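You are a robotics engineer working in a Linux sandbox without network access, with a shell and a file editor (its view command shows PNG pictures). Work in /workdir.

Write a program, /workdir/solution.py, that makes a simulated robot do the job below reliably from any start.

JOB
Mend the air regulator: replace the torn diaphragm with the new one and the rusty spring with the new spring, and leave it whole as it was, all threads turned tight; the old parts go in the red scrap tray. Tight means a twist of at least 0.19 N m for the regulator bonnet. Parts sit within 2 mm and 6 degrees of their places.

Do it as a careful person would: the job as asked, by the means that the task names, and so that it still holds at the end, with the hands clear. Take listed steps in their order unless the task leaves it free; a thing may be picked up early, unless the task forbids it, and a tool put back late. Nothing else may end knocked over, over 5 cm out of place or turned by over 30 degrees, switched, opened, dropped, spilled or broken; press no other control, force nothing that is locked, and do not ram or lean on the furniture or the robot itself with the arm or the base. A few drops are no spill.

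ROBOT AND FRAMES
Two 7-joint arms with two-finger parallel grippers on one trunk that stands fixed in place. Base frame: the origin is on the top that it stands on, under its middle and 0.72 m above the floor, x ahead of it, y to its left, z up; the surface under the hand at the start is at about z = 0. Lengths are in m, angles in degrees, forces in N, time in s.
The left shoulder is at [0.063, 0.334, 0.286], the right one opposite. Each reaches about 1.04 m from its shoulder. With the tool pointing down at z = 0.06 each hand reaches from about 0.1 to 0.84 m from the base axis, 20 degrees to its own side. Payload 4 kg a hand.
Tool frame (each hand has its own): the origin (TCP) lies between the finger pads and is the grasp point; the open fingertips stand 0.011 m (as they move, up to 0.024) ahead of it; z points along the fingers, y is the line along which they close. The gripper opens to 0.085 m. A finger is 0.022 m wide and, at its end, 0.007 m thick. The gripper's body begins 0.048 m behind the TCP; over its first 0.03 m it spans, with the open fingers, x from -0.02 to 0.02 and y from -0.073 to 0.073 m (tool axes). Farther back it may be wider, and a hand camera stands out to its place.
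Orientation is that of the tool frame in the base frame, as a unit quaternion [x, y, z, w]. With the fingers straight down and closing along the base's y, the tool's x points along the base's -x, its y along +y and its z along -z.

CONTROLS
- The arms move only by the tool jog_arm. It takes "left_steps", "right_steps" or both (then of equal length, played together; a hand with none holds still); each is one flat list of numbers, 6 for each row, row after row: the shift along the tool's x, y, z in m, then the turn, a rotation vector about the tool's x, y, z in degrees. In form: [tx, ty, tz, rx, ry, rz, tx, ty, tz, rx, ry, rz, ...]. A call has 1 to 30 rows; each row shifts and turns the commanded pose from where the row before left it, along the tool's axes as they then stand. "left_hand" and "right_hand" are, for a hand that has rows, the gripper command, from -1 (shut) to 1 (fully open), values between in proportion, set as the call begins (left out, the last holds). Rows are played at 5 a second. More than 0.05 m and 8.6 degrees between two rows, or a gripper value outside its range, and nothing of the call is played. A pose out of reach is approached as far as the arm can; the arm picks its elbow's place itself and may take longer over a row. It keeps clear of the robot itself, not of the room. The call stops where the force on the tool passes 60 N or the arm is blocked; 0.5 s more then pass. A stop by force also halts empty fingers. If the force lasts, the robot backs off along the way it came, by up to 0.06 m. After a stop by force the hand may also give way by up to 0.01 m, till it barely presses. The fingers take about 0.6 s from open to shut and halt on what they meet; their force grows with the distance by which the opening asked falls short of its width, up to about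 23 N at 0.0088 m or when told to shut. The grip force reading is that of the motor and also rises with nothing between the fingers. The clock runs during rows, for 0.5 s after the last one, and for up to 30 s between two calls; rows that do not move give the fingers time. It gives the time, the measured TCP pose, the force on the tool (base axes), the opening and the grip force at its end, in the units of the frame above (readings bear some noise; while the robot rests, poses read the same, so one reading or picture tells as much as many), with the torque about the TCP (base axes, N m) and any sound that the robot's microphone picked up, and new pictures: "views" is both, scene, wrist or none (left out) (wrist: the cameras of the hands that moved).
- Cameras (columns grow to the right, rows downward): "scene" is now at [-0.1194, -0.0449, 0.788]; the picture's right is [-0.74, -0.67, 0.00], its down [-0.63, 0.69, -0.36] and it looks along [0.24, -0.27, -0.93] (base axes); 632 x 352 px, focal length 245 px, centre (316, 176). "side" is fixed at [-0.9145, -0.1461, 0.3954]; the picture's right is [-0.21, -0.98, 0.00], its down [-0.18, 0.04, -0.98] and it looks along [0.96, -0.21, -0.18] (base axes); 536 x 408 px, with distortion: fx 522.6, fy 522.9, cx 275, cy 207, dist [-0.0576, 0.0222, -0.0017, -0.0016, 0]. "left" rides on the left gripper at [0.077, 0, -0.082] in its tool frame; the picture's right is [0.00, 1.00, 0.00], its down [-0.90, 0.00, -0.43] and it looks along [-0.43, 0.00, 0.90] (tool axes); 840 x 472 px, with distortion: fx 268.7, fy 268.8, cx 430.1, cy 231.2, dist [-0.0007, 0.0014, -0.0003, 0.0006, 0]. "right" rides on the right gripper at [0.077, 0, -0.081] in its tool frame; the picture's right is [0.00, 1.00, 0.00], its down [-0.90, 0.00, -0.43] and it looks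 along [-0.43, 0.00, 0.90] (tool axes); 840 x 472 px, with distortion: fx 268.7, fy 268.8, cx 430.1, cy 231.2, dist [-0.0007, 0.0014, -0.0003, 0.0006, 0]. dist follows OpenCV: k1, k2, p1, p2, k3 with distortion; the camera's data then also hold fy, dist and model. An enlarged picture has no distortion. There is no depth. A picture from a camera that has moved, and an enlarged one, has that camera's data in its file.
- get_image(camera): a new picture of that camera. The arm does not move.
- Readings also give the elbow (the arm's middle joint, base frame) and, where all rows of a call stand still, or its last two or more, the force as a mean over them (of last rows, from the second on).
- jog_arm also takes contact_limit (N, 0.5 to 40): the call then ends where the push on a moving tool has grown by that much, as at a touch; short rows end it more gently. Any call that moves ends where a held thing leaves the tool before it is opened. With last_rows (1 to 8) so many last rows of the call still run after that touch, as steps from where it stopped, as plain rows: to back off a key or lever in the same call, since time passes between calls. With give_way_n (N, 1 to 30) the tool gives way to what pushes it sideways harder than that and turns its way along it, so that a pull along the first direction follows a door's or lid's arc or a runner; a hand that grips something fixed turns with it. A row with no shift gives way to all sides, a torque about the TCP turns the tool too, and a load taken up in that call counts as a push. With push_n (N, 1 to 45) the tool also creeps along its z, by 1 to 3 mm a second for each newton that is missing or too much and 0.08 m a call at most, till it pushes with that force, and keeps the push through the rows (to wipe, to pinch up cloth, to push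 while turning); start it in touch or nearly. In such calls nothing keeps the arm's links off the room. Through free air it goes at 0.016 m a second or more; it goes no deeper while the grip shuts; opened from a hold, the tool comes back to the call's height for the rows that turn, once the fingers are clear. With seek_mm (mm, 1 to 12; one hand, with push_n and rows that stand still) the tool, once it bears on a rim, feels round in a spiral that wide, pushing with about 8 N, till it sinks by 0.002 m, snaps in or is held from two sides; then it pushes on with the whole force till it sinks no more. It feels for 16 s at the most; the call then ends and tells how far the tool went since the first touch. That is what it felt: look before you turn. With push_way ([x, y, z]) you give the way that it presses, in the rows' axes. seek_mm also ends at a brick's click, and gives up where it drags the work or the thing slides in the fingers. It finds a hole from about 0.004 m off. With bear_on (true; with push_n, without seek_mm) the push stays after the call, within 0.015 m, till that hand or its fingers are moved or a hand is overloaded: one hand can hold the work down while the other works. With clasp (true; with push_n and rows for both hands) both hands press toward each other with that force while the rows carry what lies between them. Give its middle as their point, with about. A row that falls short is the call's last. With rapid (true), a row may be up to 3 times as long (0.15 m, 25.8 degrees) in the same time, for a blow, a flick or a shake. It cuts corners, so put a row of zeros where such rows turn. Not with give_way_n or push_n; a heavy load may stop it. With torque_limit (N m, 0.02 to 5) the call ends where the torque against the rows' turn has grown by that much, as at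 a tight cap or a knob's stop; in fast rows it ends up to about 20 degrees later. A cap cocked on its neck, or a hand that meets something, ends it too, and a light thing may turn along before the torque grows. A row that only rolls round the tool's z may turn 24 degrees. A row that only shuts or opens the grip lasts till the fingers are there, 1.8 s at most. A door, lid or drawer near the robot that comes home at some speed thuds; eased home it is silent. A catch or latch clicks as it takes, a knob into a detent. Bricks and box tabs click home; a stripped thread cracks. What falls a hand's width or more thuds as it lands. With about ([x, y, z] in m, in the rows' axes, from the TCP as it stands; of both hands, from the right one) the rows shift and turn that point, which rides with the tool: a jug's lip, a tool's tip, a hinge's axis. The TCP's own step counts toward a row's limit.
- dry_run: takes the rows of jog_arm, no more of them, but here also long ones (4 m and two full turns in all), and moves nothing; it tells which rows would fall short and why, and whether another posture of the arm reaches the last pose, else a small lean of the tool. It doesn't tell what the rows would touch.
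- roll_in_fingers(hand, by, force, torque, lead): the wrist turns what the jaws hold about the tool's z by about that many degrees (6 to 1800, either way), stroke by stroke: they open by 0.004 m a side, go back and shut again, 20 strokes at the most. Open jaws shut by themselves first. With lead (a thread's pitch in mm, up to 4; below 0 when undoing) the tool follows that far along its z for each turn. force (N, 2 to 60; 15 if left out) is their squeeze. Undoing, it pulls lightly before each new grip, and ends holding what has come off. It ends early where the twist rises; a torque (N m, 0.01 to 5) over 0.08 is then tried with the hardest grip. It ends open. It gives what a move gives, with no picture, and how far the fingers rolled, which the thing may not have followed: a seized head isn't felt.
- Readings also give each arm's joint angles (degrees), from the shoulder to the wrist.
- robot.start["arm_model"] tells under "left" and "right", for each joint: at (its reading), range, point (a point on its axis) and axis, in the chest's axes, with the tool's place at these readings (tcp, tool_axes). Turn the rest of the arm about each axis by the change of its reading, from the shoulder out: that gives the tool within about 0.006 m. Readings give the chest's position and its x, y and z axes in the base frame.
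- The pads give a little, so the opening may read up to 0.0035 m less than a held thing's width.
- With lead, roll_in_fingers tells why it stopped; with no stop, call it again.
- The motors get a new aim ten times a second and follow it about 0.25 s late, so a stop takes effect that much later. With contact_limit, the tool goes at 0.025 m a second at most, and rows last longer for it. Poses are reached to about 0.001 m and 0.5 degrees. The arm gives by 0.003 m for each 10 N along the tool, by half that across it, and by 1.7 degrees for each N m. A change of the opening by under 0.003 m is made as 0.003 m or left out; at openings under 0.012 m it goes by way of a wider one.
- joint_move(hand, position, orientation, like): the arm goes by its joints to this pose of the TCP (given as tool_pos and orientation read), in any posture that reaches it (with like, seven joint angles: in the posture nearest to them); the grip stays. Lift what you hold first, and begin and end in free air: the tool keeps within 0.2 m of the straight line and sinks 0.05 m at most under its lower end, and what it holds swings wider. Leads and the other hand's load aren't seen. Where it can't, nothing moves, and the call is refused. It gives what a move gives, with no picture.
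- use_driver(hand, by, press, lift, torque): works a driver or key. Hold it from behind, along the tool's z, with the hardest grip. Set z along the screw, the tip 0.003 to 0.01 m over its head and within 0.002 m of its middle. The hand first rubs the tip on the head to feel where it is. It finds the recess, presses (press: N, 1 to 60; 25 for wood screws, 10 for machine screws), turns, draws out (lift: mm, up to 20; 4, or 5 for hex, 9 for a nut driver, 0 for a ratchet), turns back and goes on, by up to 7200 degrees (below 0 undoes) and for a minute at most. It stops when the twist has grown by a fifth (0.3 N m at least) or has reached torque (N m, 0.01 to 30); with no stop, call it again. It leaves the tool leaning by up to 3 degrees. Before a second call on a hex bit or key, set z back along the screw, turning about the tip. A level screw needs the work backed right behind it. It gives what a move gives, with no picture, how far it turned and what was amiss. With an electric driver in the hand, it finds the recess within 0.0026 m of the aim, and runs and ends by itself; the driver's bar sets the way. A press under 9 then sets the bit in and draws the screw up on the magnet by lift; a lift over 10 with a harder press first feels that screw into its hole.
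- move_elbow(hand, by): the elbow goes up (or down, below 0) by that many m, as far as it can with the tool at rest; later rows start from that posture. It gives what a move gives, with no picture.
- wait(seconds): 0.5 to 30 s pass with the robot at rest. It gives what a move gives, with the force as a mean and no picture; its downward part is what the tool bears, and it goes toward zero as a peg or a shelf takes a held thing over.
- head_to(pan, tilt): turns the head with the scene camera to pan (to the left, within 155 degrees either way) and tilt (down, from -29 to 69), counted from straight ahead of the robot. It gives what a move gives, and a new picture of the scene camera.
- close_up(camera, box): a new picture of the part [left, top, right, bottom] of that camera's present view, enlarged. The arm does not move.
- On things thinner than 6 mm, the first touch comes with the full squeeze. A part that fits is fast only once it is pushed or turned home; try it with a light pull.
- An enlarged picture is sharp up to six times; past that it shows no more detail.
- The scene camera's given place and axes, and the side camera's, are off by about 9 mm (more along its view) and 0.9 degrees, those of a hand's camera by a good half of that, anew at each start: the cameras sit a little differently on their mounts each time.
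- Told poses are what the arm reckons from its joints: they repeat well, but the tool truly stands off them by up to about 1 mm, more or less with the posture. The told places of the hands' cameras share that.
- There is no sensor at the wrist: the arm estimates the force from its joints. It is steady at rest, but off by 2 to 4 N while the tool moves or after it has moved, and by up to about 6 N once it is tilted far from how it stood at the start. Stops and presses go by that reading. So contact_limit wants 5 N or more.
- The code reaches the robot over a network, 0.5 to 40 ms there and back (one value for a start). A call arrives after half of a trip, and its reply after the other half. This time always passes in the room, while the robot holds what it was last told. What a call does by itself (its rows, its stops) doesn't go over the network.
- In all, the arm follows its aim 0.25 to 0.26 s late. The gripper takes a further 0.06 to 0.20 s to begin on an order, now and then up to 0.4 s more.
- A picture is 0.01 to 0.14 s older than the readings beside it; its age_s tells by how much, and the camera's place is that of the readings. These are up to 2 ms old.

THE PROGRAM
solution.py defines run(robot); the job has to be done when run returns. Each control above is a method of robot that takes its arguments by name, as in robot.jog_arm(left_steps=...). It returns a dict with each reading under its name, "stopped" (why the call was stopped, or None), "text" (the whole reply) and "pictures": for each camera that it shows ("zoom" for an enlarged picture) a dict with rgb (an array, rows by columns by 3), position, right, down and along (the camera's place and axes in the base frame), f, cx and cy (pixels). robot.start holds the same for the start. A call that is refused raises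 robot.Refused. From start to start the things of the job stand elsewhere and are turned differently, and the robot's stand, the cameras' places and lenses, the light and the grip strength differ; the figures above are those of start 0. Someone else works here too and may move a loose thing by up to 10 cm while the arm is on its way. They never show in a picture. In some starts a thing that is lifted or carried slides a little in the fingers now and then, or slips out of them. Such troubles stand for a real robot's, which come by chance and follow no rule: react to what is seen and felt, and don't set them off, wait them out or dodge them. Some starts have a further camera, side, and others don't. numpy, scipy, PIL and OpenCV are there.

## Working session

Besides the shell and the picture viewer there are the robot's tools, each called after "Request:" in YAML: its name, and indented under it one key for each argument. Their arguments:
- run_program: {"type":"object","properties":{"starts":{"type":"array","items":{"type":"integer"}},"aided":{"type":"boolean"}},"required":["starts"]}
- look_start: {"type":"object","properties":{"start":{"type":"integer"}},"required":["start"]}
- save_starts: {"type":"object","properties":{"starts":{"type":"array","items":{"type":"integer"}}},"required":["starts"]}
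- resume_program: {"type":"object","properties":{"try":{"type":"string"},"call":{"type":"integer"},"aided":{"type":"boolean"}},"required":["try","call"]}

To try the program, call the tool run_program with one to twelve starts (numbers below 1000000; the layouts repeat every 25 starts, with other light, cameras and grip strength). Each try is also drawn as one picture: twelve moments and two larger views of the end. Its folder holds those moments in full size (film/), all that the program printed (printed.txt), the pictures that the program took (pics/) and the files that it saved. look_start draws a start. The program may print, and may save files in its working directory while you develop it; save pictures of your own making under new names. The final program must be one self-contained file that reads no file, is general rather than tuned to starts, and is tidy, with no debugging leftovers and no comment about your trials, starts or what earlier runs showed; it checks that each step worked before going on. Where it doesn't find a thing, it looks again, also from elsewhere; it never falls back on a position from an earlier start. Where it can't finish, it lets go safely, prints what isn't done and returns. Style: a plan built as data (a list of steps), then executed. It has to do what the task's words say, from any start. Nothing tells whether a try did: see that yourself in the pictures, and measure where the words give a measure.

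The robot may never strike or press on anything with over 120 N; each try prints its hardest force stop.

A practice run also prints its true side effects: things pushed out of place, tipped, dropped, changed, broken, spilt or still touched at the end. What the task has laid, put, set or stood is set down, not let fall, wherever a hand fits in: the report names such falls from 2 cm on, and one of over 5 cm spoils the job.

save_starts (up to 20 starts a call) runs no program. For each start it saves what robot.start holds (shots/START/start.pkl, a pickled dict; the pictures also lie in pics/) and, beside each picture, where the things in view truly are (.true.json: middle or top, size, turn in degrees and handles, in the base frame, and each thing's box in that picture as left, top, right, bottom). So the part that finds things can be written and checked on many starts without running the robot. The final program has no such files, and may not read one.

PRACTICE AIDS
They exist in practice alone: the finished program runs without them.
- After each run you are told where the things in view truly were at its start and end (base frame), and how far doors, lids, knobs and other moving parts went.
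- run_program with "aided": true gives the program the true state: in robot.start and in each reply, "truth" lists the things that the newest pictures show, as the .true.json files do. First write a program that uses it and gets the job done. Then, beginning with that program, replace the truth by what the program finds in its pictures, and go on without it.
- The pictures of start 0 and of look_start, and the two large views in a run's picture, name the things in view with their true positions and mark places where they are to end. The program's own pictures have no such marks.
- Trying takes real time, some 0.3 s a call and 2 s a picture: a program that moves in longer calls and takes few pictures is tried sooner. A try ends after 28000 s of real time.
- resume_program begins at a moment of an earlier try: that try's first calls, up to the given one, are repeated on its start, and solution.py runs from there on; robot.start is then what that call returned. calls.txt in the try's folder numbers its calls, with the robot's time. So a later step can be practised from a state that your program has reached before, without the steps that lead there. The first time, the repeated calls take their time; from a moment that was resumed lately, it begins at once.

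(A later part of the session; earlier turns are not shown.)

```bash
cd /workdir && cat runs/030_start35/printed.txt | sed 's/ *$//' | sed "s/, ('new spring.*//" | cut -c1-600
```

```text
[ 0.0965 -0.2083  0.0987] [('new diaphragm', [0.095, -0.209, 0.076], [0.066, 0.085], 0)
17.5 [ 0.0967 -0.2078  0.0951] [2.8, -1.3, 6.3] None ['the left tool went since the first touch: [0.0002, 0.0004, -0.0003]'] [('new diaphragm', [0.095, -0.209, 0.072], [0.063, 0.081], 0)
25.5 [ 0.0969 -0.2069  0.0954] [-0.8, -1.6, -1.9] stopped in row 10 (left hand): it sank and bears again, or is held from two sides; the commanded pose is now the measured one ['the left tool went since the first touch: [0.0002, 0.001, 0.0004]', 'stopped in row 10 (left hand): it sank and bears again, or is held from two sides; the commanded pose is now the measured one'] [('new diaphragm', [0.096, -0.208, 0.072], [0.063, 0.082], 1)
```

```bash
cd /workdir && cat dev/t_meas.py; grep -hE "^  M[0-9]+ " runs/02[38]_start*/printed.txt | grep " NO " | awk '{print $2,$3,$4}' | sed 's/sup=.*//' | sort | uniq -c; grep -E "^  M32 " runs/023_start45/printed.txt | cut -c1-220; python dev/mv.py 023_start45:32,33 028_start30:11 023_start9:13
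```

```text
exec(open('/workdir/dev/mv.py').read().split("\nif __na"+"me__")[0])
HT=dict(diap=.018, spri=.034, butt=.016, bonn=.074)
def err_of(m,pose):
    if m['part']==NECK.name: return (pose.pos-m['axis'])*1000
    t=m['truth'].get(m['part'])
    if not t: return np.full(3,np.nan)
    c=np.array(t.get('centre') or t['top']); H=HT[m['part'].split()[-1][:4]]
    return (pose.outer(UP*H/2)-at_height(c,np.mean(t['foot_top_z'])))*1000
def redo(m,spread=None):
    pic=pic_of(m); return measure(pic,PARTS[m['part']].shape,Pose(*m['guess']),m['spread'] if spread is None else spread,hidden_of(m,pic))
if __name__=='__main__':
    key=sys.argv[1]
    for run in sys.argv[2:]:
        for m in ms(run):
            if key not in m['part']: continue
            t0=time.time(); pose,sup=redo(m); pic=pic_of(m)
            el=np.degrees(np.arcsin(unit(pic.camera.pos-pose.pos)[2]))
            print(run,m['n'],m['part'],'HELD' if m['held']==m['part'] else '',f"el={el:.0f} sup {m['support']:.2f}->{sup:.2f}",'err',err_of(m,Pose(*m['found'])).round(1),'->',err_of(m,pose).round(1),f"tilt {np.degrees(np.arccos(min(1,pose.rot[2,2]))):.1f} {time.time()-t0:.1f}s")
     42 new diaphragm 
     19 new spring 
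     19 regulator bonnet 
     35 spring button 
  M32 spring button sup=0.05 NO pos=[-0.0578 -0.1869 -0.0004] tilt=0.0 moved=[ 1.7 -1.4 -0. ] err=[ 1.2 -1.9 -0.4] truth=[-0.059, -0.185, 0.008] z[0.0, 0.016] yaw-160.0 tilt0 @253 cpu=0.3
```

View /tmp/m.png

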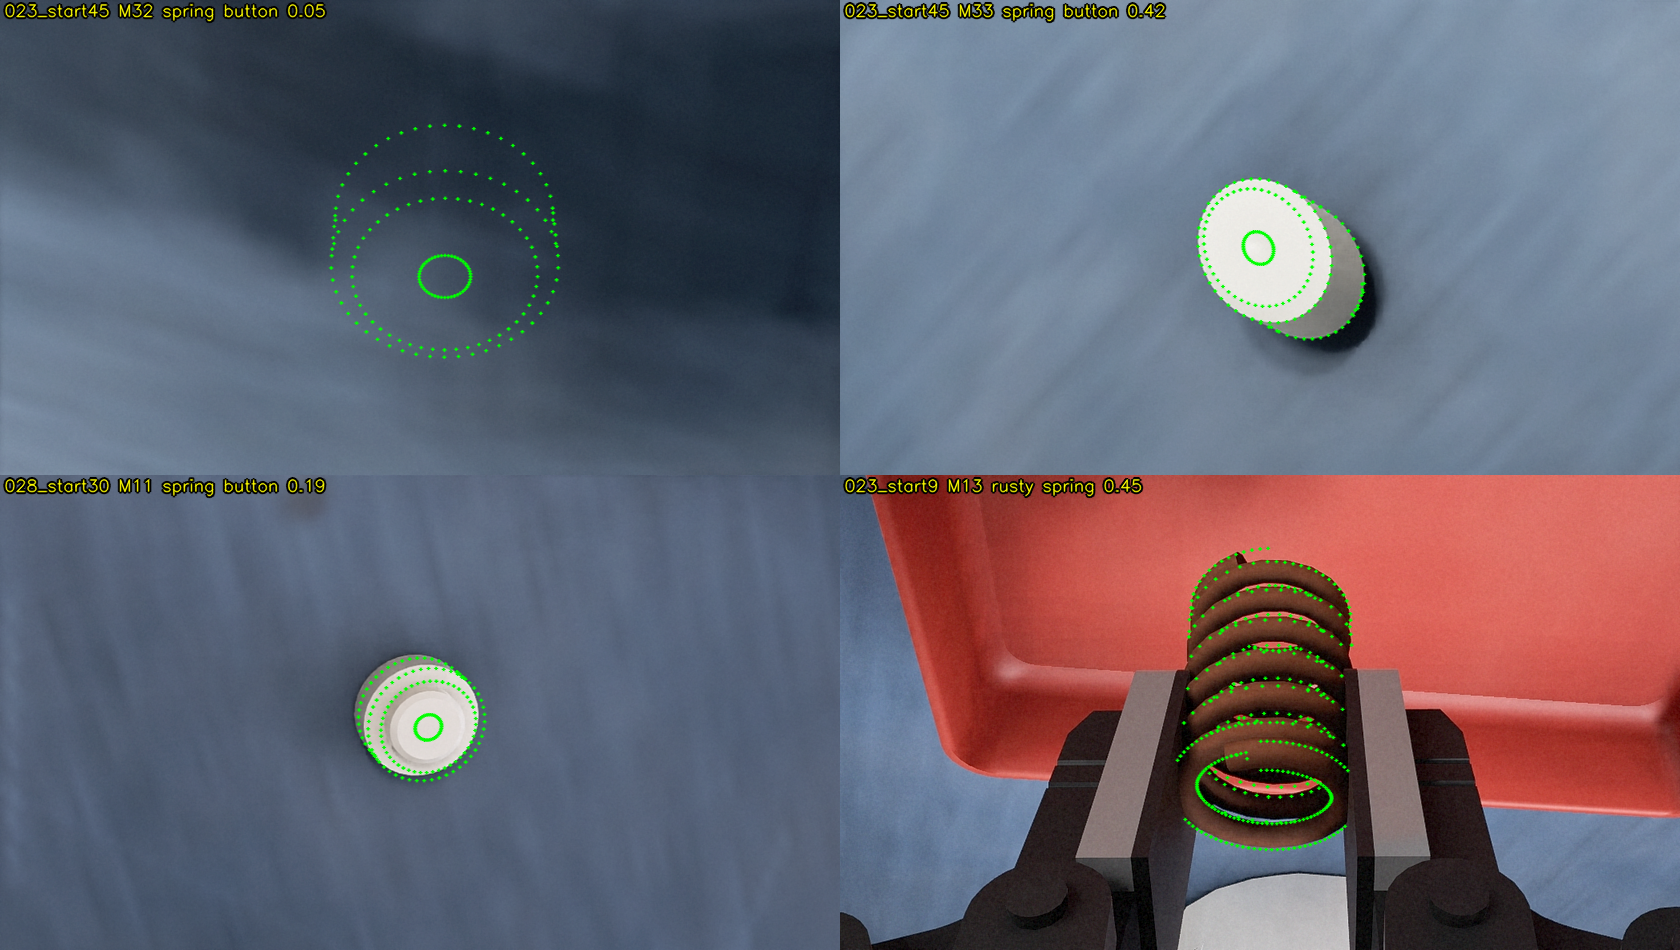

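```bash
cd /workdir && ls -la . src dev && wc -l src/*.py && cat build.sh && cat src/00_head.py src/10_kin.py src/20_parts.py
```

```text
.:
total 108
drwxr-xr-x  9 agent agent  4096 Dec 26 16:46 .
drwxr-xr-x 22 root  root   4096 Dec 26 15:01 ..
-rwxr-xr-x  1 agent agent   295 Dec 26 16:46 build.sh
drwxr-xr-x  2 agent agent  4096 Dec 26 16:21 data
drwxr-xr-x  2 agent agent  4096 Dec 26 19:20 dev
drwxr-xr-x  2 agent agent  4096 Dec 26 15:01 pics
drwxr-xr-x 75 agent agent  4096 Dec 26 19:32 runs
drwxr-xr-x 27 agent agent  4096 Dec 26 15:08 shots
-rw-r--r--  1 agent agent 69228 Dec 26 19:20 solution.py
drwxr-xr-x  2 agent agent  4096 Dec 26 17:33 src
drwxr-xr-x  3 agent agent  4096 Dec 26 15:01 start0

dev:
total 184
drwxr-xr-x 2 agent agent 4096 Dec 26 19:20 .
drwxr-xr-x 9 agent agent 4096 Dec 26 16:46 ..
-rwxr-xr-x 1 agent agent  454 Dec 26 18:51 brief.sh
-rw-r--r-- 1 agent agent 1254 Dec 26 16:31 common.py
-rw-r--r-- 1 agent agent  814 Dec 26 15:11 e1.py
-rw-r--r-- 1 agent agent 1548 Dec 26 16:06 e10.py
-rw-r--r-- 1 agent agent  676 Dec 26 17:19 e11.py
-rw-r--r-- 1 agent agent  897 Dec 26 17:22 e12.py
-rw-r--r-- 1 agent agent  968 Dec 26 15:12 e2.py
-rw-r--r-- 1 agent agent 1148 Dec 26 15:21 e3.py
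-rw-r--r-- 1 agent agent 1052 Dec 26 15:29 e4.py
-rw-r--r-- 1 agent agent 1060 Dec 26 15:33 e5.py
-rw-r--r-- 1 agent agent 1578 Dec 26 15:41 e6.py
-rw-r--r-- 1 agent agent 2307 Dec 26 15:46 e7.py
-rw-r--r-- 1 agent agent  586 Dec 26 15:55 e8.py
-rw-r--r-- 1 agent agent 1046 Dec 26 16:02 e9.py
-rw-r--r-- 1 agent agent 2606 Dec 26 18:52 fake.py
-rw-r--r-- 1 agent agent  387 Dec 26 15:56 grid.py
-rw-r--r-- 1 agent agent 2151 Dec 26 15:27 kin.py
-rw-r--r-- 1 agent agent 3193 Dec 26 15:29 lib0.py
-rw-r--r-- 1 agent agent 1844 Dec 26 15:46 lib1.py
-rw-r--r-- 1 agent agent 4896 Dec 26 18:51 logger.py
-rw-r--r-- 1 agent agent  533 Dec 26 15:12 mont.py
-rw-r--r-- 1 agent agent 1963 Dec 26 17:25 mv.py
-rw-r--r-- 1 agent agent 2476 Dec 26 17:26 t_coil.py
-rw-r--r-- 1 agent agent 2177 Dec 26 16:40 t_diag.py
-rw-r--r-- 1 agent agent 1875 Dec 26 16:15 t_fing.py
-rw-r--r-- 1 agent agent 2510 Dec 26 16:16 t_fing2.py
-rw-r--r-- 1 agent agent 1352 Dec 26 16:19 t_fing3.py
-rw-r--r-- 1 agent agent  826 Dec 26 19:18 t_held.py
-rw-r--r-- 1 agent agent 2256 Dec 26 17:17 t_hough.py
-rw-r--r-- 1 agent agent 1147 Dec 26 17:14 t_meas.py
-rw-r--r-- 1 agent agent 1238 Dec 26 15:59 t_model.py
-rw-r--r-- 1 agent agent 2825 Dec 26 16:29 t_parts.py
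-rw-r--r-- 1 agent agent 2008 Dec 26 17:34 t_plan.py
-rw-r--r-- 1 agent agent 2226 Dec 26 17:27 t_prof.py
-rw-r--r-- 1 agent agent 1581 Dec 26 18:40 t_ref.py
-rw-r--r-- 1 agent agent 1453 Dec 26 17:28 t_rel.py
-rw-r--r-- 1 agent agent 1354 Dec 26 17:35 t_survey.py
-rw-r--r-- 1 agent agent  430 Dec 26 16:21 truth.py
-rw-r--r-- 1 agent agent 1298 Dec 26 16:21 views.py
-rw-r--r-- 1 agent agent 2679 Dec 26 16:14 vis0.py
-rw-r--r-- 1 agent agent  861 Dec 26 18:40 x_ref.py
-rw-r--r-- 1 agent agent  971 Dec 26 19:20 x_seek.py
-rw-r--r-- 1 agent agent  951 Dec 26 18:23 x_tight.py

src:
total 88
drwxr-xr-x 2 agent agent  4096 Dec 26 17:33 .
drwxr-xr-x 9 agent agent  4096 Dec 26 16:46 ..
-rw-r--r-- 1 agent agent  1099 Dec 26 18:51 00_head.py
-rw-r--r-- 1 agent agent 11481 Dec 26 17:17 10_kin.py
-rw-r--r-- 1 agent agent  6592 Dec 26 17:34 20_parts.py
-rw-r--r-- 1 agent agent  9631 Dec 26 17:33 30_sight.py
-rw-r--r-- 1 agent agent  3408 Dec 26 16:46 40_survey.py
-rw-r--r-- 1 agent agent 15260 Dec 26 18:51 50_arm.py
-rw-r--r-- 1 agent agent 20784 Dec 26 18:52 60_job.py
   38 src/00_head.py
  254 src/10_kin.py
  133 src/20_parts.py
  198 src/30_sight.py
   66 src/40_survey.py
  269 src/50_arm.py
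  432 src/60_job.py
 1390 total
#!/bin/bash
cd /workdir; python - "$@" <<'PY'
import glob,sys
s='\n\n\n'.join(open(f).read().strip('\n') for f in sorted(glob.glob('src/*.py')))+'\n'
for f in sys.argv[1:]: s+=open(f).read()
open('solution.py','w').write(s); compile(s,'solution.py','exec'); print(len(s.split('\n')),'lines')
PY
"""Mend the air regulator: swap its torn diaphragm and rusty spring for the new ones.

The head camera maps the bench. Each hand camera is calibrated on its own fingers and then measures
parts and seats by their outlines. Every move is first rehearsed on a ball model of the robot.
Lengths are in metres, angles in degrees unless they are rotation vectors.
"""
from dataclasses import dataclass
from functools import cached_property
from typing import Callable, NamedTuple

import cv2
import numpy as np
from scipy.sparse.csgraph import dijkstra
from scipy.spatial import ConvexHull
from scipy.spatial.distance import cdist
from scipy.spatial.transform import Rotation

FULL_OPENING = 0.085
TRAY_SIZE = (0.13, 0.17, 0.03)
TRAY_FLOOR = 0.004
LEAFLET_SIZE = (0.42, 0.153, 0.263)
BOARD_SIZE = (0.17, 0.11, 0.012)
THREAD_PITCH = 0.0015
THREAD_TURN = 1080
STROKE = 96
APPROACH_GAP = 0.01
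SWING_SPEED = 19.0
BARRED = 1000.0


class Trouble(Exception):
    """A step went wrong; it may be tried again after a fresh look."""


class Slip(Trouble):
    """A part has left its place between the fingers."""


# --------------------------------------------------------------------------- geometry

UP = np.array([0.0, 0.0, 1.0])


def vec(x, y, z=0.0):
    return np.stack(np.broadcast_arrays(x, y, z), -1).astype(float)


def at_height(point, z):
    return vec(point[..., 0], point[..., 1], z)


def norm(v):
    return np.linalg.norm(v, axis=-1)


def unit(v):
    return v / (norm(v)[..., None] + 1e-12)


def grid(*axes):
    return np.stack(np.meshgrid(*axes, indexing="ij"), -1).reshape(-1, len(axes))


def wrap(degrees):
    return (degrees + 180.0) % 360.0 - 180.0


def turn(rotvec):
    """Rotation matrices of rotation vectors (radians), for any leading shape."""
    return Rotation.from_rotvec(rotvec.reshape(-1, 3)).as_matrix().reshape(rotvec.shape + (3,))


def about_y(degrees):
    return turn(vec(0, np.radians(degrees), 0))


def about_z(degrees):
    return turn(vec(0, 0, np.radians(degrees)))


def apply(rot, points):
    return points @ rot.T if rot.ndim == 2 else (rot @ points[..., None])[..., 0]


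def nearest_turn(rot, axis):
    """The rotation nearest to rot whose z lies along an axis."""
    hinge = np.cross(rot[:, 2], axis)
    return turn(unit(hinge) * np.arctan2(norm(hinge), rot[:, 2] @ axis)) @ rot


class Pose(NamedTuple):
    pos: np.ndarray
    rot: np.ndarray = np.eye(3)

    def outer(self, points):
        return self.pos + apply(self.rot, points)

    def inner(self, points):
        return apply(self.rot.swapaxes(-1, -2), points - self.pos)

    def then(self, other):
        return Pose(self.outer(other.pos), self.rot @ other.rot)

    def inverse(self):
        return Pose(self.inner(np.zeros(3)), self.rot.swapaxes(-1, -2))

    def raised(self, height):
        return Pose(self.pos + UP * height, self.rot)

    def spun(self, degrees):
        """Turned about its own z."""
        return self.then(Pose(np.zeros(np.shape(degrees) + (3,)), about_z(degrees)))

    def at(self, index):
        return Pose(self.pos[index], self.rot[index])

    def changed(self, change):
        """Shifted and turned along its own axes by six numbers."""
        return self.then(Pose(change[..., :3], turn(change[..., 3:])))


def tool_frame(yaw, tilt):
    """Fingers down, camera side towards the bearing yaw, wrist leaning to that side by tilt."""
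    return about_z(yaw) @ about_y(tilt) @ np.diag([1.0, -1.0, -1.0])


def yaw_of(pose):
    """The yaw of a tool frame."""
    return np.degrees(np.arctan2(pose.rot[0, 1], -pose.rot[1, 1]))


def outside(*excess):
    """Distance to a solid from the excesses along its perpendicular directions."""
    excess = np.stack(excess)
    return np.sqrt((np.maximum(excess, 0) ** 2).sum(0)) + np.minimum(excess.max(0), 0)


def box_distance(p, length, width, height):
    return outside(abs(p[..., 0]) - length / 2, abs(p[..., 1]) - width / 2, p[..., 2] - height)


def depth_inside(hull, points):
    """How far points lie within a convex polygon on the bench's level."""
    return -(points[..., :2] @ hull.equations[:, :2].T + hull.equations[:, 2]).max(-1)


def circle(radius, z, count):
    angles = np.linspace(0, 2 * np.pi, count, endpoint=False).reshape((-1,) + (1,) * np.ndim(radius))
    return vec(radius * np.cos(angles), radius * np.sin(angles), z)


def rectangle(length, width, z, grow=0.0):
    """Points along the sides of a level rectangle about the origin."""
    corners = vec(np.array([-1, 1, 1, -1]) * (length / 2 + grow), np.array([-1, -1, 1, 1]) * (width / 2 + grow), z)
    return np.linspace(corners, np.roll(corners, 1, 0), 12, endpoint=False).reshape(-1, 3)


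def behind_solid(eye, points, encloses, step=0.001):
    """Which points have a solid, given by a test for its inside, on their line of sight."""
    steps = np.minimum(np.arange(1, 100) * step, norm(eye - points)[:, None])
    return encloses(points[:, None] + unit(eye - points)[:, None] * steps[..., None]).any(1)


def balls_along(start, end, count, radius):
    return np.column_stack([np.linspace(start, end, count), np.full(count, radius)])


def behind_balls(eye, points, balls):
    """Which points have one of the balls [x, y, z, radius] on their line of sight."""
    rays, centres = points - eye, balls[:, :3] - eye
    along = np.clip(unit(rays) @ centres.T, 0, norm(rays)[:, None])
    nearest = norm(centres) ** 2 - 2 * along * (unit(rays) @ centres.T) + along ** 2
    return ((nearest < balls[:, 3] ** 2) & (norm(centres) > balls[:, 3] + 0.01)).any(1)


# --------------------------------------------------------------------------- the robot's body

MAST = np.vstack([balls_along(vec(0, 0, 0.02), vec(0, 0, 0.04), 2, 0.049),
                  balls_along(vec(-0.062, 0, 0.095), vec(0, 0, 0.07), 2, 0.036),
                  balls_along(vec(-0.04, -0.015, 0.098), vec(0.067, -0.015, 0.098), 9, 0.014),
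                  balls_along(vec(-0.04, 0.015, 0.098), vec(0.067, 0.015, 0.098), 9, 0.014),
                  balls_along(vec(0, 0, 0.11), vec(-0.15, 0, 0.7), 28, 0.021),
                  balls_along(vec(-0.16, 0, 0.79), vec(-0.11, 0, 0.79), 2, 0.07)])
FINGER_BALLS = 12


def tip_reach(opening):
    """How far the fingertips stand ahead of the TCP at this opening."""
    return np.sqrt(0.057 ** 2 - (opening / 2 - 0.0058) ** 2) - 0.0329


def finger_distance(p, opening):
    back, out = tip_reach(opening) - p[..., 2], abs(p[..., 1]) - opening / 2
    return outside(abs(p[..., 0]) - 0.012, -out - 0.0005, out - np.interp(back, (0.004, 0.03), (0.008, 0.03)), -back - 0.0005)


def hand_balls(opening):
    """Balls [x, y, z, radius] in the tool frame that cover the hand; the fingers come last."""
    y, tip = opening / 2, tip_reach(opening)
    body = [(0, -0.022, -0.07, 0.026), (0, 0.022, -0.07, 0.026), (0, 0, -0.12, 0.042),
            (0.085, 0, -0.098, 0.022), (0.056, 0, -0.116, 0.012), (-0.042, 0, -0.097, 0.021),
            (-0.042, 0, -0.115, 0.021)] + [(0.056, side, -0.148, 0.023) for side in (-0.03, 0, 0.03)]
    links = [balls_along(vec(0, s * (y + 0.024), tip - 0.044), vec(0, s * 0.056, -0.073), 4, 0.016) for s in (-1, 1)]
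    fingers = grid((-0.005, 0.005), (-y - 0.006, y + 0.006), tip - np.array([0.006, 0.018, 0.03]), [0.0075])
    return np.vstack([body, *links, fingers])


class Chain:
    """Kinematics of one arm; any number of postures go at once."""

    def __init__(self, start, hand):
        model = start["arm_model"][hand]
        chest = Pose(np.array(start["chest position"]), np.array(start["chest axes"]).T)
        self.rest = np.array(model["at"], float)
        self.limits = np.array(model["range"], float)
        self.points = chest.outer(np.array(model["point"]))
        self.axes = unit(apply(chest.rot, np.array(model["axis"])))
        self.tool = Pose(chest.outer(np.array(model["tcp"])),
                         Rotation.from_matrix(chest.rot @ np.array(model["tool_axes"]).T).as_matrix())
        self.shoulder = at_height(self.points[0], self.points[1, 2])
        self.sense = np.sign(self.axes[0, 2])
        shoulder, elbow, wrist = self.points[[1, 3, 5]]
        self.bones = norm(elbow - shoulder), norm(wrist - elbow), norm(self.tool.pos - wrist)
        foot = at_height(self.shoulder, 0.025)
        hinges = [balls_along(self.points[i] - self.axes[i] * half, self.points[i] + self.axes[i] * half, 2, radius)
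                  for i, half, radius in ((1, 0.016, 0.052), (3, 0.022, 0.052), (5, 0.018, 0.042))]
        links = {0: [balls_along(foot, foot + UP * 0.21, 7, 0.049), balls_along(foot - vec(0.028, 0), foot + vec(-0.028, 0, 0.035), 2, 0.047)],
                 1: [hinges[0]],
                 2: [balls_along(shoulder, elbow, 10, 0.052)[1:-1], hinges[1]],
                 4: [balls_along(elbow, wrist, 8, 0.048)[1:-1], hinges[2]],
                 6: [balls_along(wrist, self.tool.pos, 9, 0.04)[1:5]]}
        self.body = np.vstack([balls for link in links.values() for balls in link])
        self.link = np.concatenate([np.full(len(balls), i) for i, link in links.items() for balls in link])

    def _links(self, q):
        rot, shift = [np.broadcast_to(np.eye(3), q.shape[:-1] + (3, 3))], [np.zeros(q.shape[:-1] + (3,))]
        turns = turn(np.radians(q - self.rest)[..., None] * self.axes)
        for i, point in enumerate(self.points):
            shift.append(shift[-1] + apply(rot[-1], point - turns[..., i, :, :] @ point))
            rot.append(rot[-1] @ turns[..., i, :, :])
        return np.stack(shift, -2), np.stack(rot, -3)

    def pose(self, q):
        shifts, rots = self._links(q)
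        return Pose(shifts[..., 7, :], rots[..., 7, :, :]).then(self.tool)

    def step(self, q, goal, free=np.ones(7)):
        """The postures after the least change of the free joints towards tool poses, and the errors before."""
        shifts, rots = self._links(q)
        here = Pose(shifts[:, 7], rots[:, 7]).then(self.tool)
        axes = apply(rots[:, :7], self.axes)
        levers = here.pos[:, None] - apply(rots[:, :7], self.points) - shifts[:, :7]
        jac = np.concatenate([np.cross(axes, levers), axes], -1) * free[:, None]
        error = np.hstack([goal.pos - here.pos, Rotation.from_matrix(goal.rot @ here.rot.swapaxes(1, 2)).as_rotvec()])
        pull = np.linalg.solve(jac.swapaxes(1, 2) @ jac + 1e-5 * np.eye(6), error[..., None])
        return q + np.clip(np.degrees(jac @ pull)[..., 0], -30, 30), norm(error)

    def posture(self, goal):
        """Elbow-up joint angles for tool poses, and which of the poses are truly reached."""
        upper, fore, hand = self.bones
        to_wrist = goal.pos - goal.rot[:, :, 2] * hand - self.shoulder
        bearing = np.degrees(np.arctan2(to_wrist[:, 1], to_wrist[:, 0]))
        span = np.clip(norm(to_wrist), 0.2, upper + fore - 0.002)
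        elbow = np.degrees(np.arccos((span ** 2 - upper ** 2 - fore ** 2) / (2 * upper * fore)))
        shoulder = np.degrees(np.arctan2(norm(to_wrist[:, :2]), to_wrist[:, 2])
                              - np.arccos((span ** 2 + upper ** 2 - fore ** 2) / (2 * span * upper)))
        bend = (about_z(bearing) @ about_y(shoulder + elbow)).swapaxes(1, 2) @ goal.rot @ about_z(180)
        roll = np.degrees(np.arctan2(bend[:, 1, 2], bend[:, 0, 2]))
        pitch = np.degrees(np.arccos(np.clip(bend[:, 2, 2], -1, 1)))
        twist = np.degrees(np.arctan2(bend[:, 2, 1], -bend[:, 2, 0]))
        flip = abs(roll) > 90
        q = np.column_stack([self.sense * bearing, shoulder, 0 * bearing, elbow, -self.sense * (roll + 180 * flip),
                             np.where(flip, -pitch, pitch), -self.sense * (twist + 180 * flip)])
        for _ in range(4):
            q, error = self.step(q, goal, np.array([1.0, 1, 0, 1, 1, 1, 1]))
        return wrap(q), error < 1e-3

    def spare_angle(self, q):
        """Degrees left before a joint nears its limit or the elbow straightens."""
        spare = np.minimum(q - self.limits[:, 0], self.limits[:, 1] - q) - [10, 5, 10, 2, 10, 5, 12]
        return np.minimum(spare.min(-1), q[..., 3] - 14)

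    def balls(self, q, in_tool):
        """The arm's balls from its foot outward, followed by those given in the tool frame."""
        shifts, rots = self._links(q)
        link = np.r_[self.link, np.full(len(in_tool), 7)]
        at_rest = np.vstack([self.body[:, :3], self.tool.outer(in_tool[:, :3])])
        centres = apply(rots[..., link, :, :], at_rest) + shifts[..., link, :]
        radii = np.broadcast_to(np.r_[self.body[:, 3], in_tool[:, 3]][:, None], centres.shape[:-1] + (1,))
        return np.concatenate([centres, radii], -1)


# --------------------------------------------------------------------------- the things

@dataclass(frozen=True, eq=False)
class Shape:
    """A turned part. Its frame has the origin in the middle of its foot and z along its axis."""
    profile: tuple      # corners (radius, height) from the foot up
    width: float        # between the fingers when held
    tip: float          # the fingers reach down to this height on it
    pinch: float        # the middle of the pads crosses its axis at this height
    seat: float         # height of its foot in the regulator
    entry: float        # this far above its seat it can first touch something
    hover: float = 0.05
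    spins = (0.0,)

    @cached_property
    def radius(self):
        return max(r for r, _ in self.profile)

    @cached_property
    def height(self):
        return max(z for _, z in self.profile)

    def grasp(self, tilt):
        """The tool's pose in the part's frame when it holds the part at a tilt."""
        rot = tool_frame(0, tilt)
        past_axis = (self.pinch - self.tip - 0.011 * abs(rot[2, 0])) / -rot[2, 2]
        return Pose(UP * self.pinch + rot[:, 2] * (past_axis - tip_reach(self.width)), rot)

    def encloses(self, p):
        radius, z = norm(p[..., :2]) + 0.0002, p[..., 2]
        return sum(((low <= z) != (high <= z)) & (radius < first + (z - low) * (second - first) / (high - low))
                   for (first, low), (second, high) in zip(self.profile, self.profile[1:]) if low != high) % 2 == 1

    def bounds(self, slack):
        return circle(np.full(2, self.radius + slack), np.array([-slack, self.height + slack]), 12).reshape(-1, 3)

    def edges(self, eye):
        """Points and directions of the rims and flanks that are seen from the eye."""
        radii, heights = np.transpose(self.profile)
        rims = circle(radii, heights, 48)
        points, tangents = [rims.reshape(-1, 3)], [unit(np.cross(UP, rims)).reshape(-1, 3)]
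        for (radius, low), (above, high) in zip(self.profile, self.profile[1:]):
            if radius == above < norm(eye[:2]):
                flanks = np.arctan2(eye[1], eye[0]) + np.arccos(radius / norm(eye[:2])) * np.array([[-1], [1]])
                points.append(vec(radius * np.cos(flanks), radius * np.sin(flanks),
                                  np.arange(min(low, high) + 0.001, max(low, high), 0.002)).reshape(-1, 3))
                tangents.append(UP + 0 * points[-1])
        points, tangents = np.vstack(points), np.vstack(tangents)
        seen = ~behind_solid(eye, points, self.encloses)
        return points[seen], tangents[seen]


class Coil(Shape):
    """A spring of seven turns of wire. The end turns are traced more densely, as the others look all alike."""
    spins = tuple(range(0, 360, 45))

    def edges(self, eye):
        wire, turns = 0.00153, np.interp(np.arange(331), (0, 60, 240, 330), (0, 1, 6, 7))
        angles, radius = 2 * np.pi * turns, self.radius - wire
        middle = vec(radius * np.cos(angles), radius * np.sin(angles),
                     np.interp(turns, (0, 1, 6, 7), (0.0017, 0.0042, self.height - 0.0042, self.height - 0.0017)))
        tangents = unit(np.gradient(middle, axis=0))
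        aside = unit(np.cross(tangents, middle - eye)) * wire
        points, tangents = np.vstack([middle + aside, middle - aside]), np.vstack([tangents, tangents])
        seen = ~behind_balls(eye, points, np.column_stack([middle, np.full(len(middle), 0.93 * wire)]))
        return points[seen], tangents[seen]


@dataclass(frozen=True, eq=False)
class Part:
    name: str
    shape: Shape
    margin = 0.002

    def distance(self, p):
        return outside(norm(p[..., :2]) - self.shape.radius, p[..., 2] - self.shape.height, -p[..., 2])


@dataclass(frozen=True, eq=False)
class Fixture:
    """A larger thing that stays where it is: its solid, the room to leave it, and the outline it is known by."""
    name: str
    distance: Callable
    margin: float
    outline: Callable


def tray_distance(p):
    length, width, _ = TRAY_SIZE
    return outside(box_distance(p, *TRAY_SIZE), np.minimum(length / 2 - abs(p[..., 0]), width / 2 - abs(p[..., 1])) - 0.005)


def regulator_distance(p):
    """The board, the block, its fittings, and the gauge, which lies towards y."""
    boxes = ((0, BOARD_SIZE), (-0.006, (0.056, 0.056, 0.056)), (-0.006, (0.142, 0.024, 0.047)), (0.03, (0.042, 0.05, 0.054)))
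    return np.min([box_distance(p - vec(0, y), *size) for y, size in boxes], axis=0)


def leaflet_distance(p):
    length, depth, height = LEAFLET_SIZE
    face = (p[..., 2] * depth - (p[..., 1] + depth / 2) * height) / np.hypot(depth, height)
    return outside(abs(p[..., 0]) - length / 2, np.maximum(face, outside(p[..., 1] - depth / 2 - 0.042, p[..., 2] - height)))


def leaflet_outline(grow):
    length, depth, height = LEAFLET_SIZE
    return apply(turn(vec(np.arctan2(height, depth), 0)), rectangle(length, np.hypot(depth, height), 0, grow)) + UP * height / 2


TRAY = Fixture("red scrap tray", tray_distance, 0.002, lambda grow: rectangle(*TRAY_SIZE, grow))
REGULATOR = Fixture("regulator", regulator_distance, 0.002, lambda grow: rectangle(*BOARD_SIZE, grow))
LEAFLET = Fixture("leaflet", leaflet_distance, 0.015, leaflet_outline)


def millimetres(*corners):
    return tuple((radius / 1000, height / 1000) for radius, height in corners)


DIAPHRAGM = Shape(millimetres((21.8, 0), (22, 2), (17.5, 3), (13, 2), (13, 4), (7, 4), (7, 16.5), (5.5, 18)),
                  width=0.014, tip=0.0065, pinch=0.022, seat=0.063, entry=0.006)
SPRING = Coil(millimetres((10.8, 0), (10.8, 34)), width=0.0216, tip=0.014, pinch=0.03, seat=0.067, entry=0.015)

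NECK = Part("regulator's neck", Shape(millimetres((25.1, 0), (25.1, 11), (24.3, 12), (22.9, 12), (22.4, 11), (22.4, 7), (4, 7), (4, 4)),
                                      0, 0, 0, seat=0.056, entry=0))
TORN_DIAPHRAGM = Part("torn diaphragm", DIAPHRAGM)
NEW_DIAPHRAGM = Part("new diaphragm", DIAPHRAGM)
RUSTY_SPRING = Part("rusty spring", SPRING)
NEW_SPRING = Part("new spring", SPRING)
BUTTON = Part("spring button", Shape(millimetres((7.2, 0.5), (7.2, 6), (11.1, 6), (11.1, 14.5), (9, 16), (2.5, 16)),
                                     width=0.0221, tip=0.007, pinch=0.018, seat=0.095, entry=0.007))
BONNET = Part("regulator bonnet", Shape(millimetres((28.7, 0), (28.7, 14), (17.3, 27.5), (17.3, 58), (16, 60), (7, 60), (7, 65), (4, 65),
                                                    (4, 73), (3, 74)),
                                        width=0.0343, tip=0.033, pinch=0.05, seat=0.057, entry=0.012, hover=0.068))
```

```bash
cd /workdir && cat src/30_sight.py src/40_survey.py
```

```text
# --------------------------------------------------------------------------- pictures

def sample(image, pixels):
    """The image's values at pixel places of any leading shape."""
    flat = pixels.reshape(-1, 2).astype(np.float32)
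    rows = np.resize(flat, (len(flat) // 1024 + 1, 1024, 2))
    values = cv2.remap(image, rows, None, cv2.INTER_LINEAR, borderMode=cv2.BORDER_CONSTANT)
    return values.reshape(-1, *image.shape[2:])[:len(flat)].reshape(pixels.shape[:-1] + image.shape[2:])


class View:
    """What a camera at a pose takes in."""

    def __init__(self, data, camera):
        self.camera, self.focal = camera, data["f"]
        self.centre, self.size = np.array([data["cx"], data["cy"]]), np.array(data["rgb"].shape[1::-1])

    def project(self, points):
        p = (points - self.camera.pos) @ self.camera.rot
        return p[..., :2] / np.maximum(p[..., 2:], 1e-3) * self.focal + self.centre

    def lift(self, pixels, height=0.0):
        """Where the rays of pixels meet a level."""
        rays = vec(*np.moveaxis((pixels - self.centre) / self.focal, -1, 0), 1) @ self.camera.rot.T
        return self.camera.pos + rays * (height - self.camera.pos[2]) / np.minimum(rays[..., 2:], -0.05)

    def shows(self, points, border=4):
        pixels = self.project(points)
        return ((pixels > border) & (pixels < self.size - border)).all(-1)

    def scale(self, points):
        """Pixels per metre at the points."""
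        return self.focal / np.maximum(self.camera.inner(points)[..., 2], 1e-3)

    def box_around(self, points):
        pixels = self.project(points)
        low, high = pixels.min(0), pixels.max(0)
        size = self.size * np.clip(((high - low) / self.size).max(), 1 / 6, 1)
        corner = np.clip((low + high - size) / 2, 0, self.size - size)
        return [int(v) for v in (*corner, *(corner + size))]

    def area_of(self, corners):
        mask = np.zeros(self.size[::-1], np.uint8)
        pixels = np.clip(self.project(corners), -1e4, 1e4).astype(np.int32)
        return cv2.fillConvexPoly(mask, cv2.convexHull(pixels), 1) > 0

    def covered_by(self, balls, slack):
        mask = np.zeros(self.size[::-1], np.uint8)
        for ball in balls[self.camera.inner(balls[:, :3])[:, 2] > balls[:, 3] + 0.03]:
            cv2.circle(mask, self.project(ball[:3]).astype(int).tolist(), int((ball[3] + slack) * self.scale(ball[:3])), 1, -1)
        return mask > 0


def told_pose(data):
    return Pose(np.array(data["position"]), np.column_stack([data["right"], data["down"], data["along"]]))


class Picture(View):
    """A picture taken by a camera at a pose."""

    def __init__(self, data, camera):
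        super().__init__(data, camera)
        self.rgb = data["rgb"].astype(np.float32)
        self.blurred = {}

    @cached_property
    def levels(self):
        return np.log(cv2.GaussianBlur(self.rgb, (0, 0), 1.0) + 8)

    @cached_property
    def blueness(self):
        return self.levels[..., 2] - self.levels[..., 0]

    @cached_property
    def redness(self):
        return 2 * self.levels[..., 0] - 2 * self.levels[..., 1] + np.minimum(self.levels[..., 2] - self.levels[..., 1], 0)

    @cached_property
    def brightness(self):
        return cv2.GaussianBlur(self.rgb.mean(2), (0, 0), 10) + 12

    def across(self, points, tangents):
        """Pixel places of line elements and the directions across them."""
        pixels = self.project(points)
        return pixels, unit(self.project(points + 1e-4 * tangents) - pixels)[..., ::-1] * [1, -1]

    def contrast(self, pixels, across, blur):
        """From 0 to 1, how strongly the colour steps across the pixels."""
        if blur not in self.blurred:
            self.blurred[blur] = cv2.GaussianBlur(self.rgb, (0, 0), blur)
        step = sample(self.blurred[blur], pixels + across * blur) - sample(self.blurred[blur], pixels - across * blur)
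        step = norm(step) / (sample(self.brightness, pixels) + 1)
        return step / (step + 0.2) * ((pixels > 2 * blur) & (pixels < self.size - 2 * blur)).all(-1)

    @cached_property
    def ground(self):
        """Where each pixel's ray meets the bench's level."""
        return self.lift(np.indices(self.size).T)

    @cached_property
    def foreign(self):
        """From 0 to 1, how unlike the blue bench each pixel is."""
        usual = np.percentile(self.blueness[norm(self.ground) < 0.6], 80)
        return np.clip((usual - self.blueness - 0.17) / 0.15, 0, 1)


def evolve(score, guesses, stages, keep=30, count=400):
    """The best guess and its score, after breeding the guesses through stages from coarse to fine."""
    random = np.random.default_rng(0)
    for stage in stages:
        marks = score(guesses, stage)
        order = np.argsort(-marks)[:keep]
        best = guesses[order]
        a, b, c = best[random.integers(keep, size=(3, count))]
        guesses = np.vstack([best, a + (b - c) * random.uniform(0.2, 1.0, (count, 1))])
    return best[0], marks[order[0]]


def placed(picture, edges, pose, changes):
    """The edges in the picture, for each of the changes of their pose."""
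    pos, rot = pose.changed(changes)
    return picture.across(pos[:, None] + edges[0] @ rot.swapaxes(1, 2), edges[1] @ rot.swapaxes(1, 2))


def search_edges(picture, edges, pose, spread, count):
    """Distinct changes of the pose, within about the spread, that lay the edges roughly on the picture's."""
    scale = picture.scale(pose.pos)
    few = [e[::len(e) // 70 + 1] for e in edges]
    random = np.random.default_rng(0)
    guesses = random.normal(size=(count, 6)) * spread * 1.2
    for blur, keep in ((0.0005, 300), (0.0003, 100)):
        pixels, across = placed(picture, few, pose, guesses)
        marks = picture.contrast(pixels, across, max(blur * scale, 0.8)).mean(1) - 0.002 * ((guesses / spread) ** 2).sum(1)
        best = np.argsort(-marks)[:keep]
        changes, pixels = guesses[best], pixels[best]
        guesses = np.vstack([changes, *(changes + random.normal(size=(20, keep, 6)) * spread * 0.15)])
    alike = norm(pixels[:, None] - pixels).mean(2) < 0.0004 * scale
    return changes[~np.tril(alike, -1).any(1)][:14]


def polish_edges(picture, edges, pose, spread, change):
    """The change that lays the edges exactly on the picture's, and how well the picture bears them out."""
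    scale = picture.scale(pose.pos)
    nudges = np.vstack([np.zeros(6), np.eye(6) * 1e-5])
    for reach in (0.0009, 0.0007, 0.0005, 0.0004, 0.0003, 0.00025):
        pixels, across = placed(picture, edges, pose, change + nudges)
        offsets = np.linspace(-1, 1, 21) * max(reach * scale, 1.5)
        contrast = picture.contrast(pixels[0, :, None] + across[0, :, None] * offsets[:, None], across[0, :, None], 1.0)
        best = (contrast * (1 - 0.2 * (offsets / offsets[-1]) ** 2)).argmax(1)
        error, strength = offsets[best], contrast.max(1)
        weight = strength * (abs(best - 10) < 10) / (1 + (2.5 * error / offsets[-1]) ** 2) * 30 / len(error) / (1e-4 * scale) ** 2
        jac = ((pixels[1:] - pixels[0]) * across[0]).sum(-1) / 1e-5
        change = change + np.linalg.solve(jac * weight @ jac.T + np.diag(spread ** -2), jac * weight @ error - change / spread ** 2)
    beside = picture.contrast(pixels[0, :, None] + across[0, :, None] * offsets[[0, -1], None] * 3, across[0, :, None], 1.0)
    return change, (contrast[:, 7:14].max(1) - beside.min(1)).mean() - 0.002 * ((change / spread) ** 2).sum()


def fit_edges(picture, edges, pose, spread, count=12000):
    """The change of the pose that lays the edges best on the picture's, and how well the picture bears them out."""
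    return max((polish_edges(picture, edges, pose, spread, change) for change in search_edges(picture, edges, pose, spread, count)),
               key=lambda fit: fit[1])


def finger_edges(opening):
    """The edges of both pads as the hand's camera sees them, in the tool frame."""
    lines = np.array([[(11, 1.55, -36.5), (11, 1.55, -7)], [(11, 6.6, -36.5), (11, 6.6, -7)],
                      [(11, 2.2, -37.45), (11, 6, -37.45)], [(10, 0.8, -2), (10, 5.6, -2)],
                      [(-11, 0, -36.5), (-11, 0, -7)], [(-11, 0.3, -37.45), (-11, 1.8, -37.45)],
                      [(-4, 0, 0), (4, 0, 0)]]) / 1000 + vec(0, opening / 2, tip_reach(opening))
    starts, ends = np.vstack([lines, lines * [1, -1, 1]]).swapaxes(0, 1)
    return np.linspace(starts, ends, 12, axis=1).reshape(-1, 3), np.repeat(unit(ends - starts), 12, axis=0)


def spread_of(shift, tilt=(0, 0), spin=0):
    return np.r_[shift, np.radians([*tilt, spin])] + 1e-7


def measure(picture, shape, pose, spread, hidden):
    """The pose of a shape near a guess, and how well the picture bears it out."""
    def in_view(at, spin):
        points, tangents = (apply(about_z(spin), e) for e in shape.edges(at.spun(spin).inner(picture.camera.pos)))
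        seen = picture.shows(at.outer(points)) & ~hidden(at.outer(points))
        return points[seen], tangents[seen]

    spread = np.r_[spread[:5], 2 / len(shape.spins) if len(shape.spins) > 1 else 1e-7]
    fits = [(np.zeros(6), 0.0)]
    for spin in shape.spins:
        edges = in_view(pose, spin)
        if len(edges[0]) >= 20:
            rough, _ = fit_edges(picture, edges, pose, spread, 12000 // len(shape.spins) + 3000)
            edges = in_view(pose.changed(rough * [1, 1, 1, 1, 1, 0]), spin)
            if len(edges[0]) >= 20:
                fits.append(polish_edges(picture, edges, pose, spread, rough))
    change, support = max(fits, key=lambda fit: fit[1])
    found = pose.changed(change)
    return Pose(found.pos, nearest_turn(pose.rot, found.rot[:, 2])), support


# --------------------------------------------------------------------------- finding things on the bench

def bare_bench(picture, unseen):
    """The pixels that surely show the bench's top."""
    smooth = cv2.morphologyEx(picture.levels[..., 0], cv2.MORPH_GRADIENT, np.ones((3, 3), np.uint8)) < 0.2
    mask = (picture.foreign < 0.2) & smooth & ~unseen & (norm(picture.ground) < 1.0)
    mask = cv2.morphologyEx(mask.astype(np.uint8), cv2.MORPH_OPEN, np.ones((5, 5), np.uint8))
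    count, labels = cv2.connectedComponents(mask)
    clear_blue = np.bincount(labels[(picture.foreign == 0) & (norm(picture.ground) < 0.65)], minlength=count)
    return (clear_blue > 200)[labels] & (mask > 0)


def fit_outline(picture, likeness, outline, bands, least):
    """The pose on the bench at which an outline encloses what is like the thing (1) and not what is unlike it (-1).

    None unless the inner bands, taken together, are at least that much like it.
    """
    pixels = np.argwhere(likeness > 0.9)[:, ::-1]
    if len(pixels) < 100:
        return None
    likeness = likeness.astype(np.float32)
    inner = np.vstack([outline(-band) for band in bands])
    outer = np.vstack([outline(band) for band in bands[:2]])
    rim = outline(0)
    tangents = unit(np.roll(rim, -4, 0) - rim)

    def marks(guesses, thinning):
        pos, rot = at_height(guesses, 0)[:, None], about_z(guesses[:, 2]).swapaxes(1, 2)
        within, around = (sample(likeness, picture.project(pos + p[::thinning] @ rot)) for p in (inner, outer))
        edge = picture.contrast(*picture.across(pos + rim[::thinning] @ rot, tangents[::thinning] @ rot), 2.0)
        return (within + 2 * np.minimum(within, 0)).mean(1), np.maximum(-around, -0.3).mean(1), edge.mean(1)

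    def score(guesses, thinning):
        return np.array([1, 1, 3]) @ marks(guesses, thinning)

    random = np.random.default_rng(0)
    spots = picture.lift(random.choice(pixels, 12000), random.choice(rim[:, 2:], 12000))
    guesses = np.column_stack([spots[:, :2], random.uniform(-180, 180, 12000)])
    jitter = random.normal(size=(300, 3)) * [0.015, 0.015, 12]
    fits = [evolve(score, guess + jitter, [1] * 10, 15, 120) for guess in guesses[np.argsort(-score(guesses, 5))[:8]]]
    best, _ = max(fits, key=lambda fit: fit[1])
    within, around, edge = marks(best[None], 1)
    return Pose(at_height(best, 0), about_z(best[2])) if within > least and around > 0.1 else None


def find_tray(picture, unseen):
    return fit_outline(picture, np.clip((picture.redness - 0.6) / 0.3, -1, 1) * ~unseen, TRAY.outline, (0.004, 0.014, 0.035), 0.15)


def find_board(picture, unseen):
    return fit_outline(picture, (2 * picture.foreign - 1) * ~unseen, REGULATOR.outline, (0.004, 0.012, 0.025), 0.3)


def find_leaflet(picture, unseen):
    return fit_outline(picture, (2 * picture.foreign - 1) * ~unseen, LEAFLET.outline, (0.01, 0.025, 0.06, 0.11), 0.1)


def blobs(picture, unseen, height):
    """Where small things stand out from the bench, taking their middles to lie at a height."""
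    mask = cv2.morphologyEx(((picture.foreign > 0.5) & ~unseen).astype(np.uint8), cv2.MORPH_OPEN, np.ones((3, 3), np.uint8))
    _, _, stats, middles = cv2.connectedComponentsWithStats(mask)
    spots = picture.lift(middles, height)
    scale = picture.scale(spots)
    return spots[(stats[:, cv2.CC_STAT_AREA] > (0.011 * scale) ** 2) & (stats[:, 2:4].max(1) < 0.13 * scale)]
```

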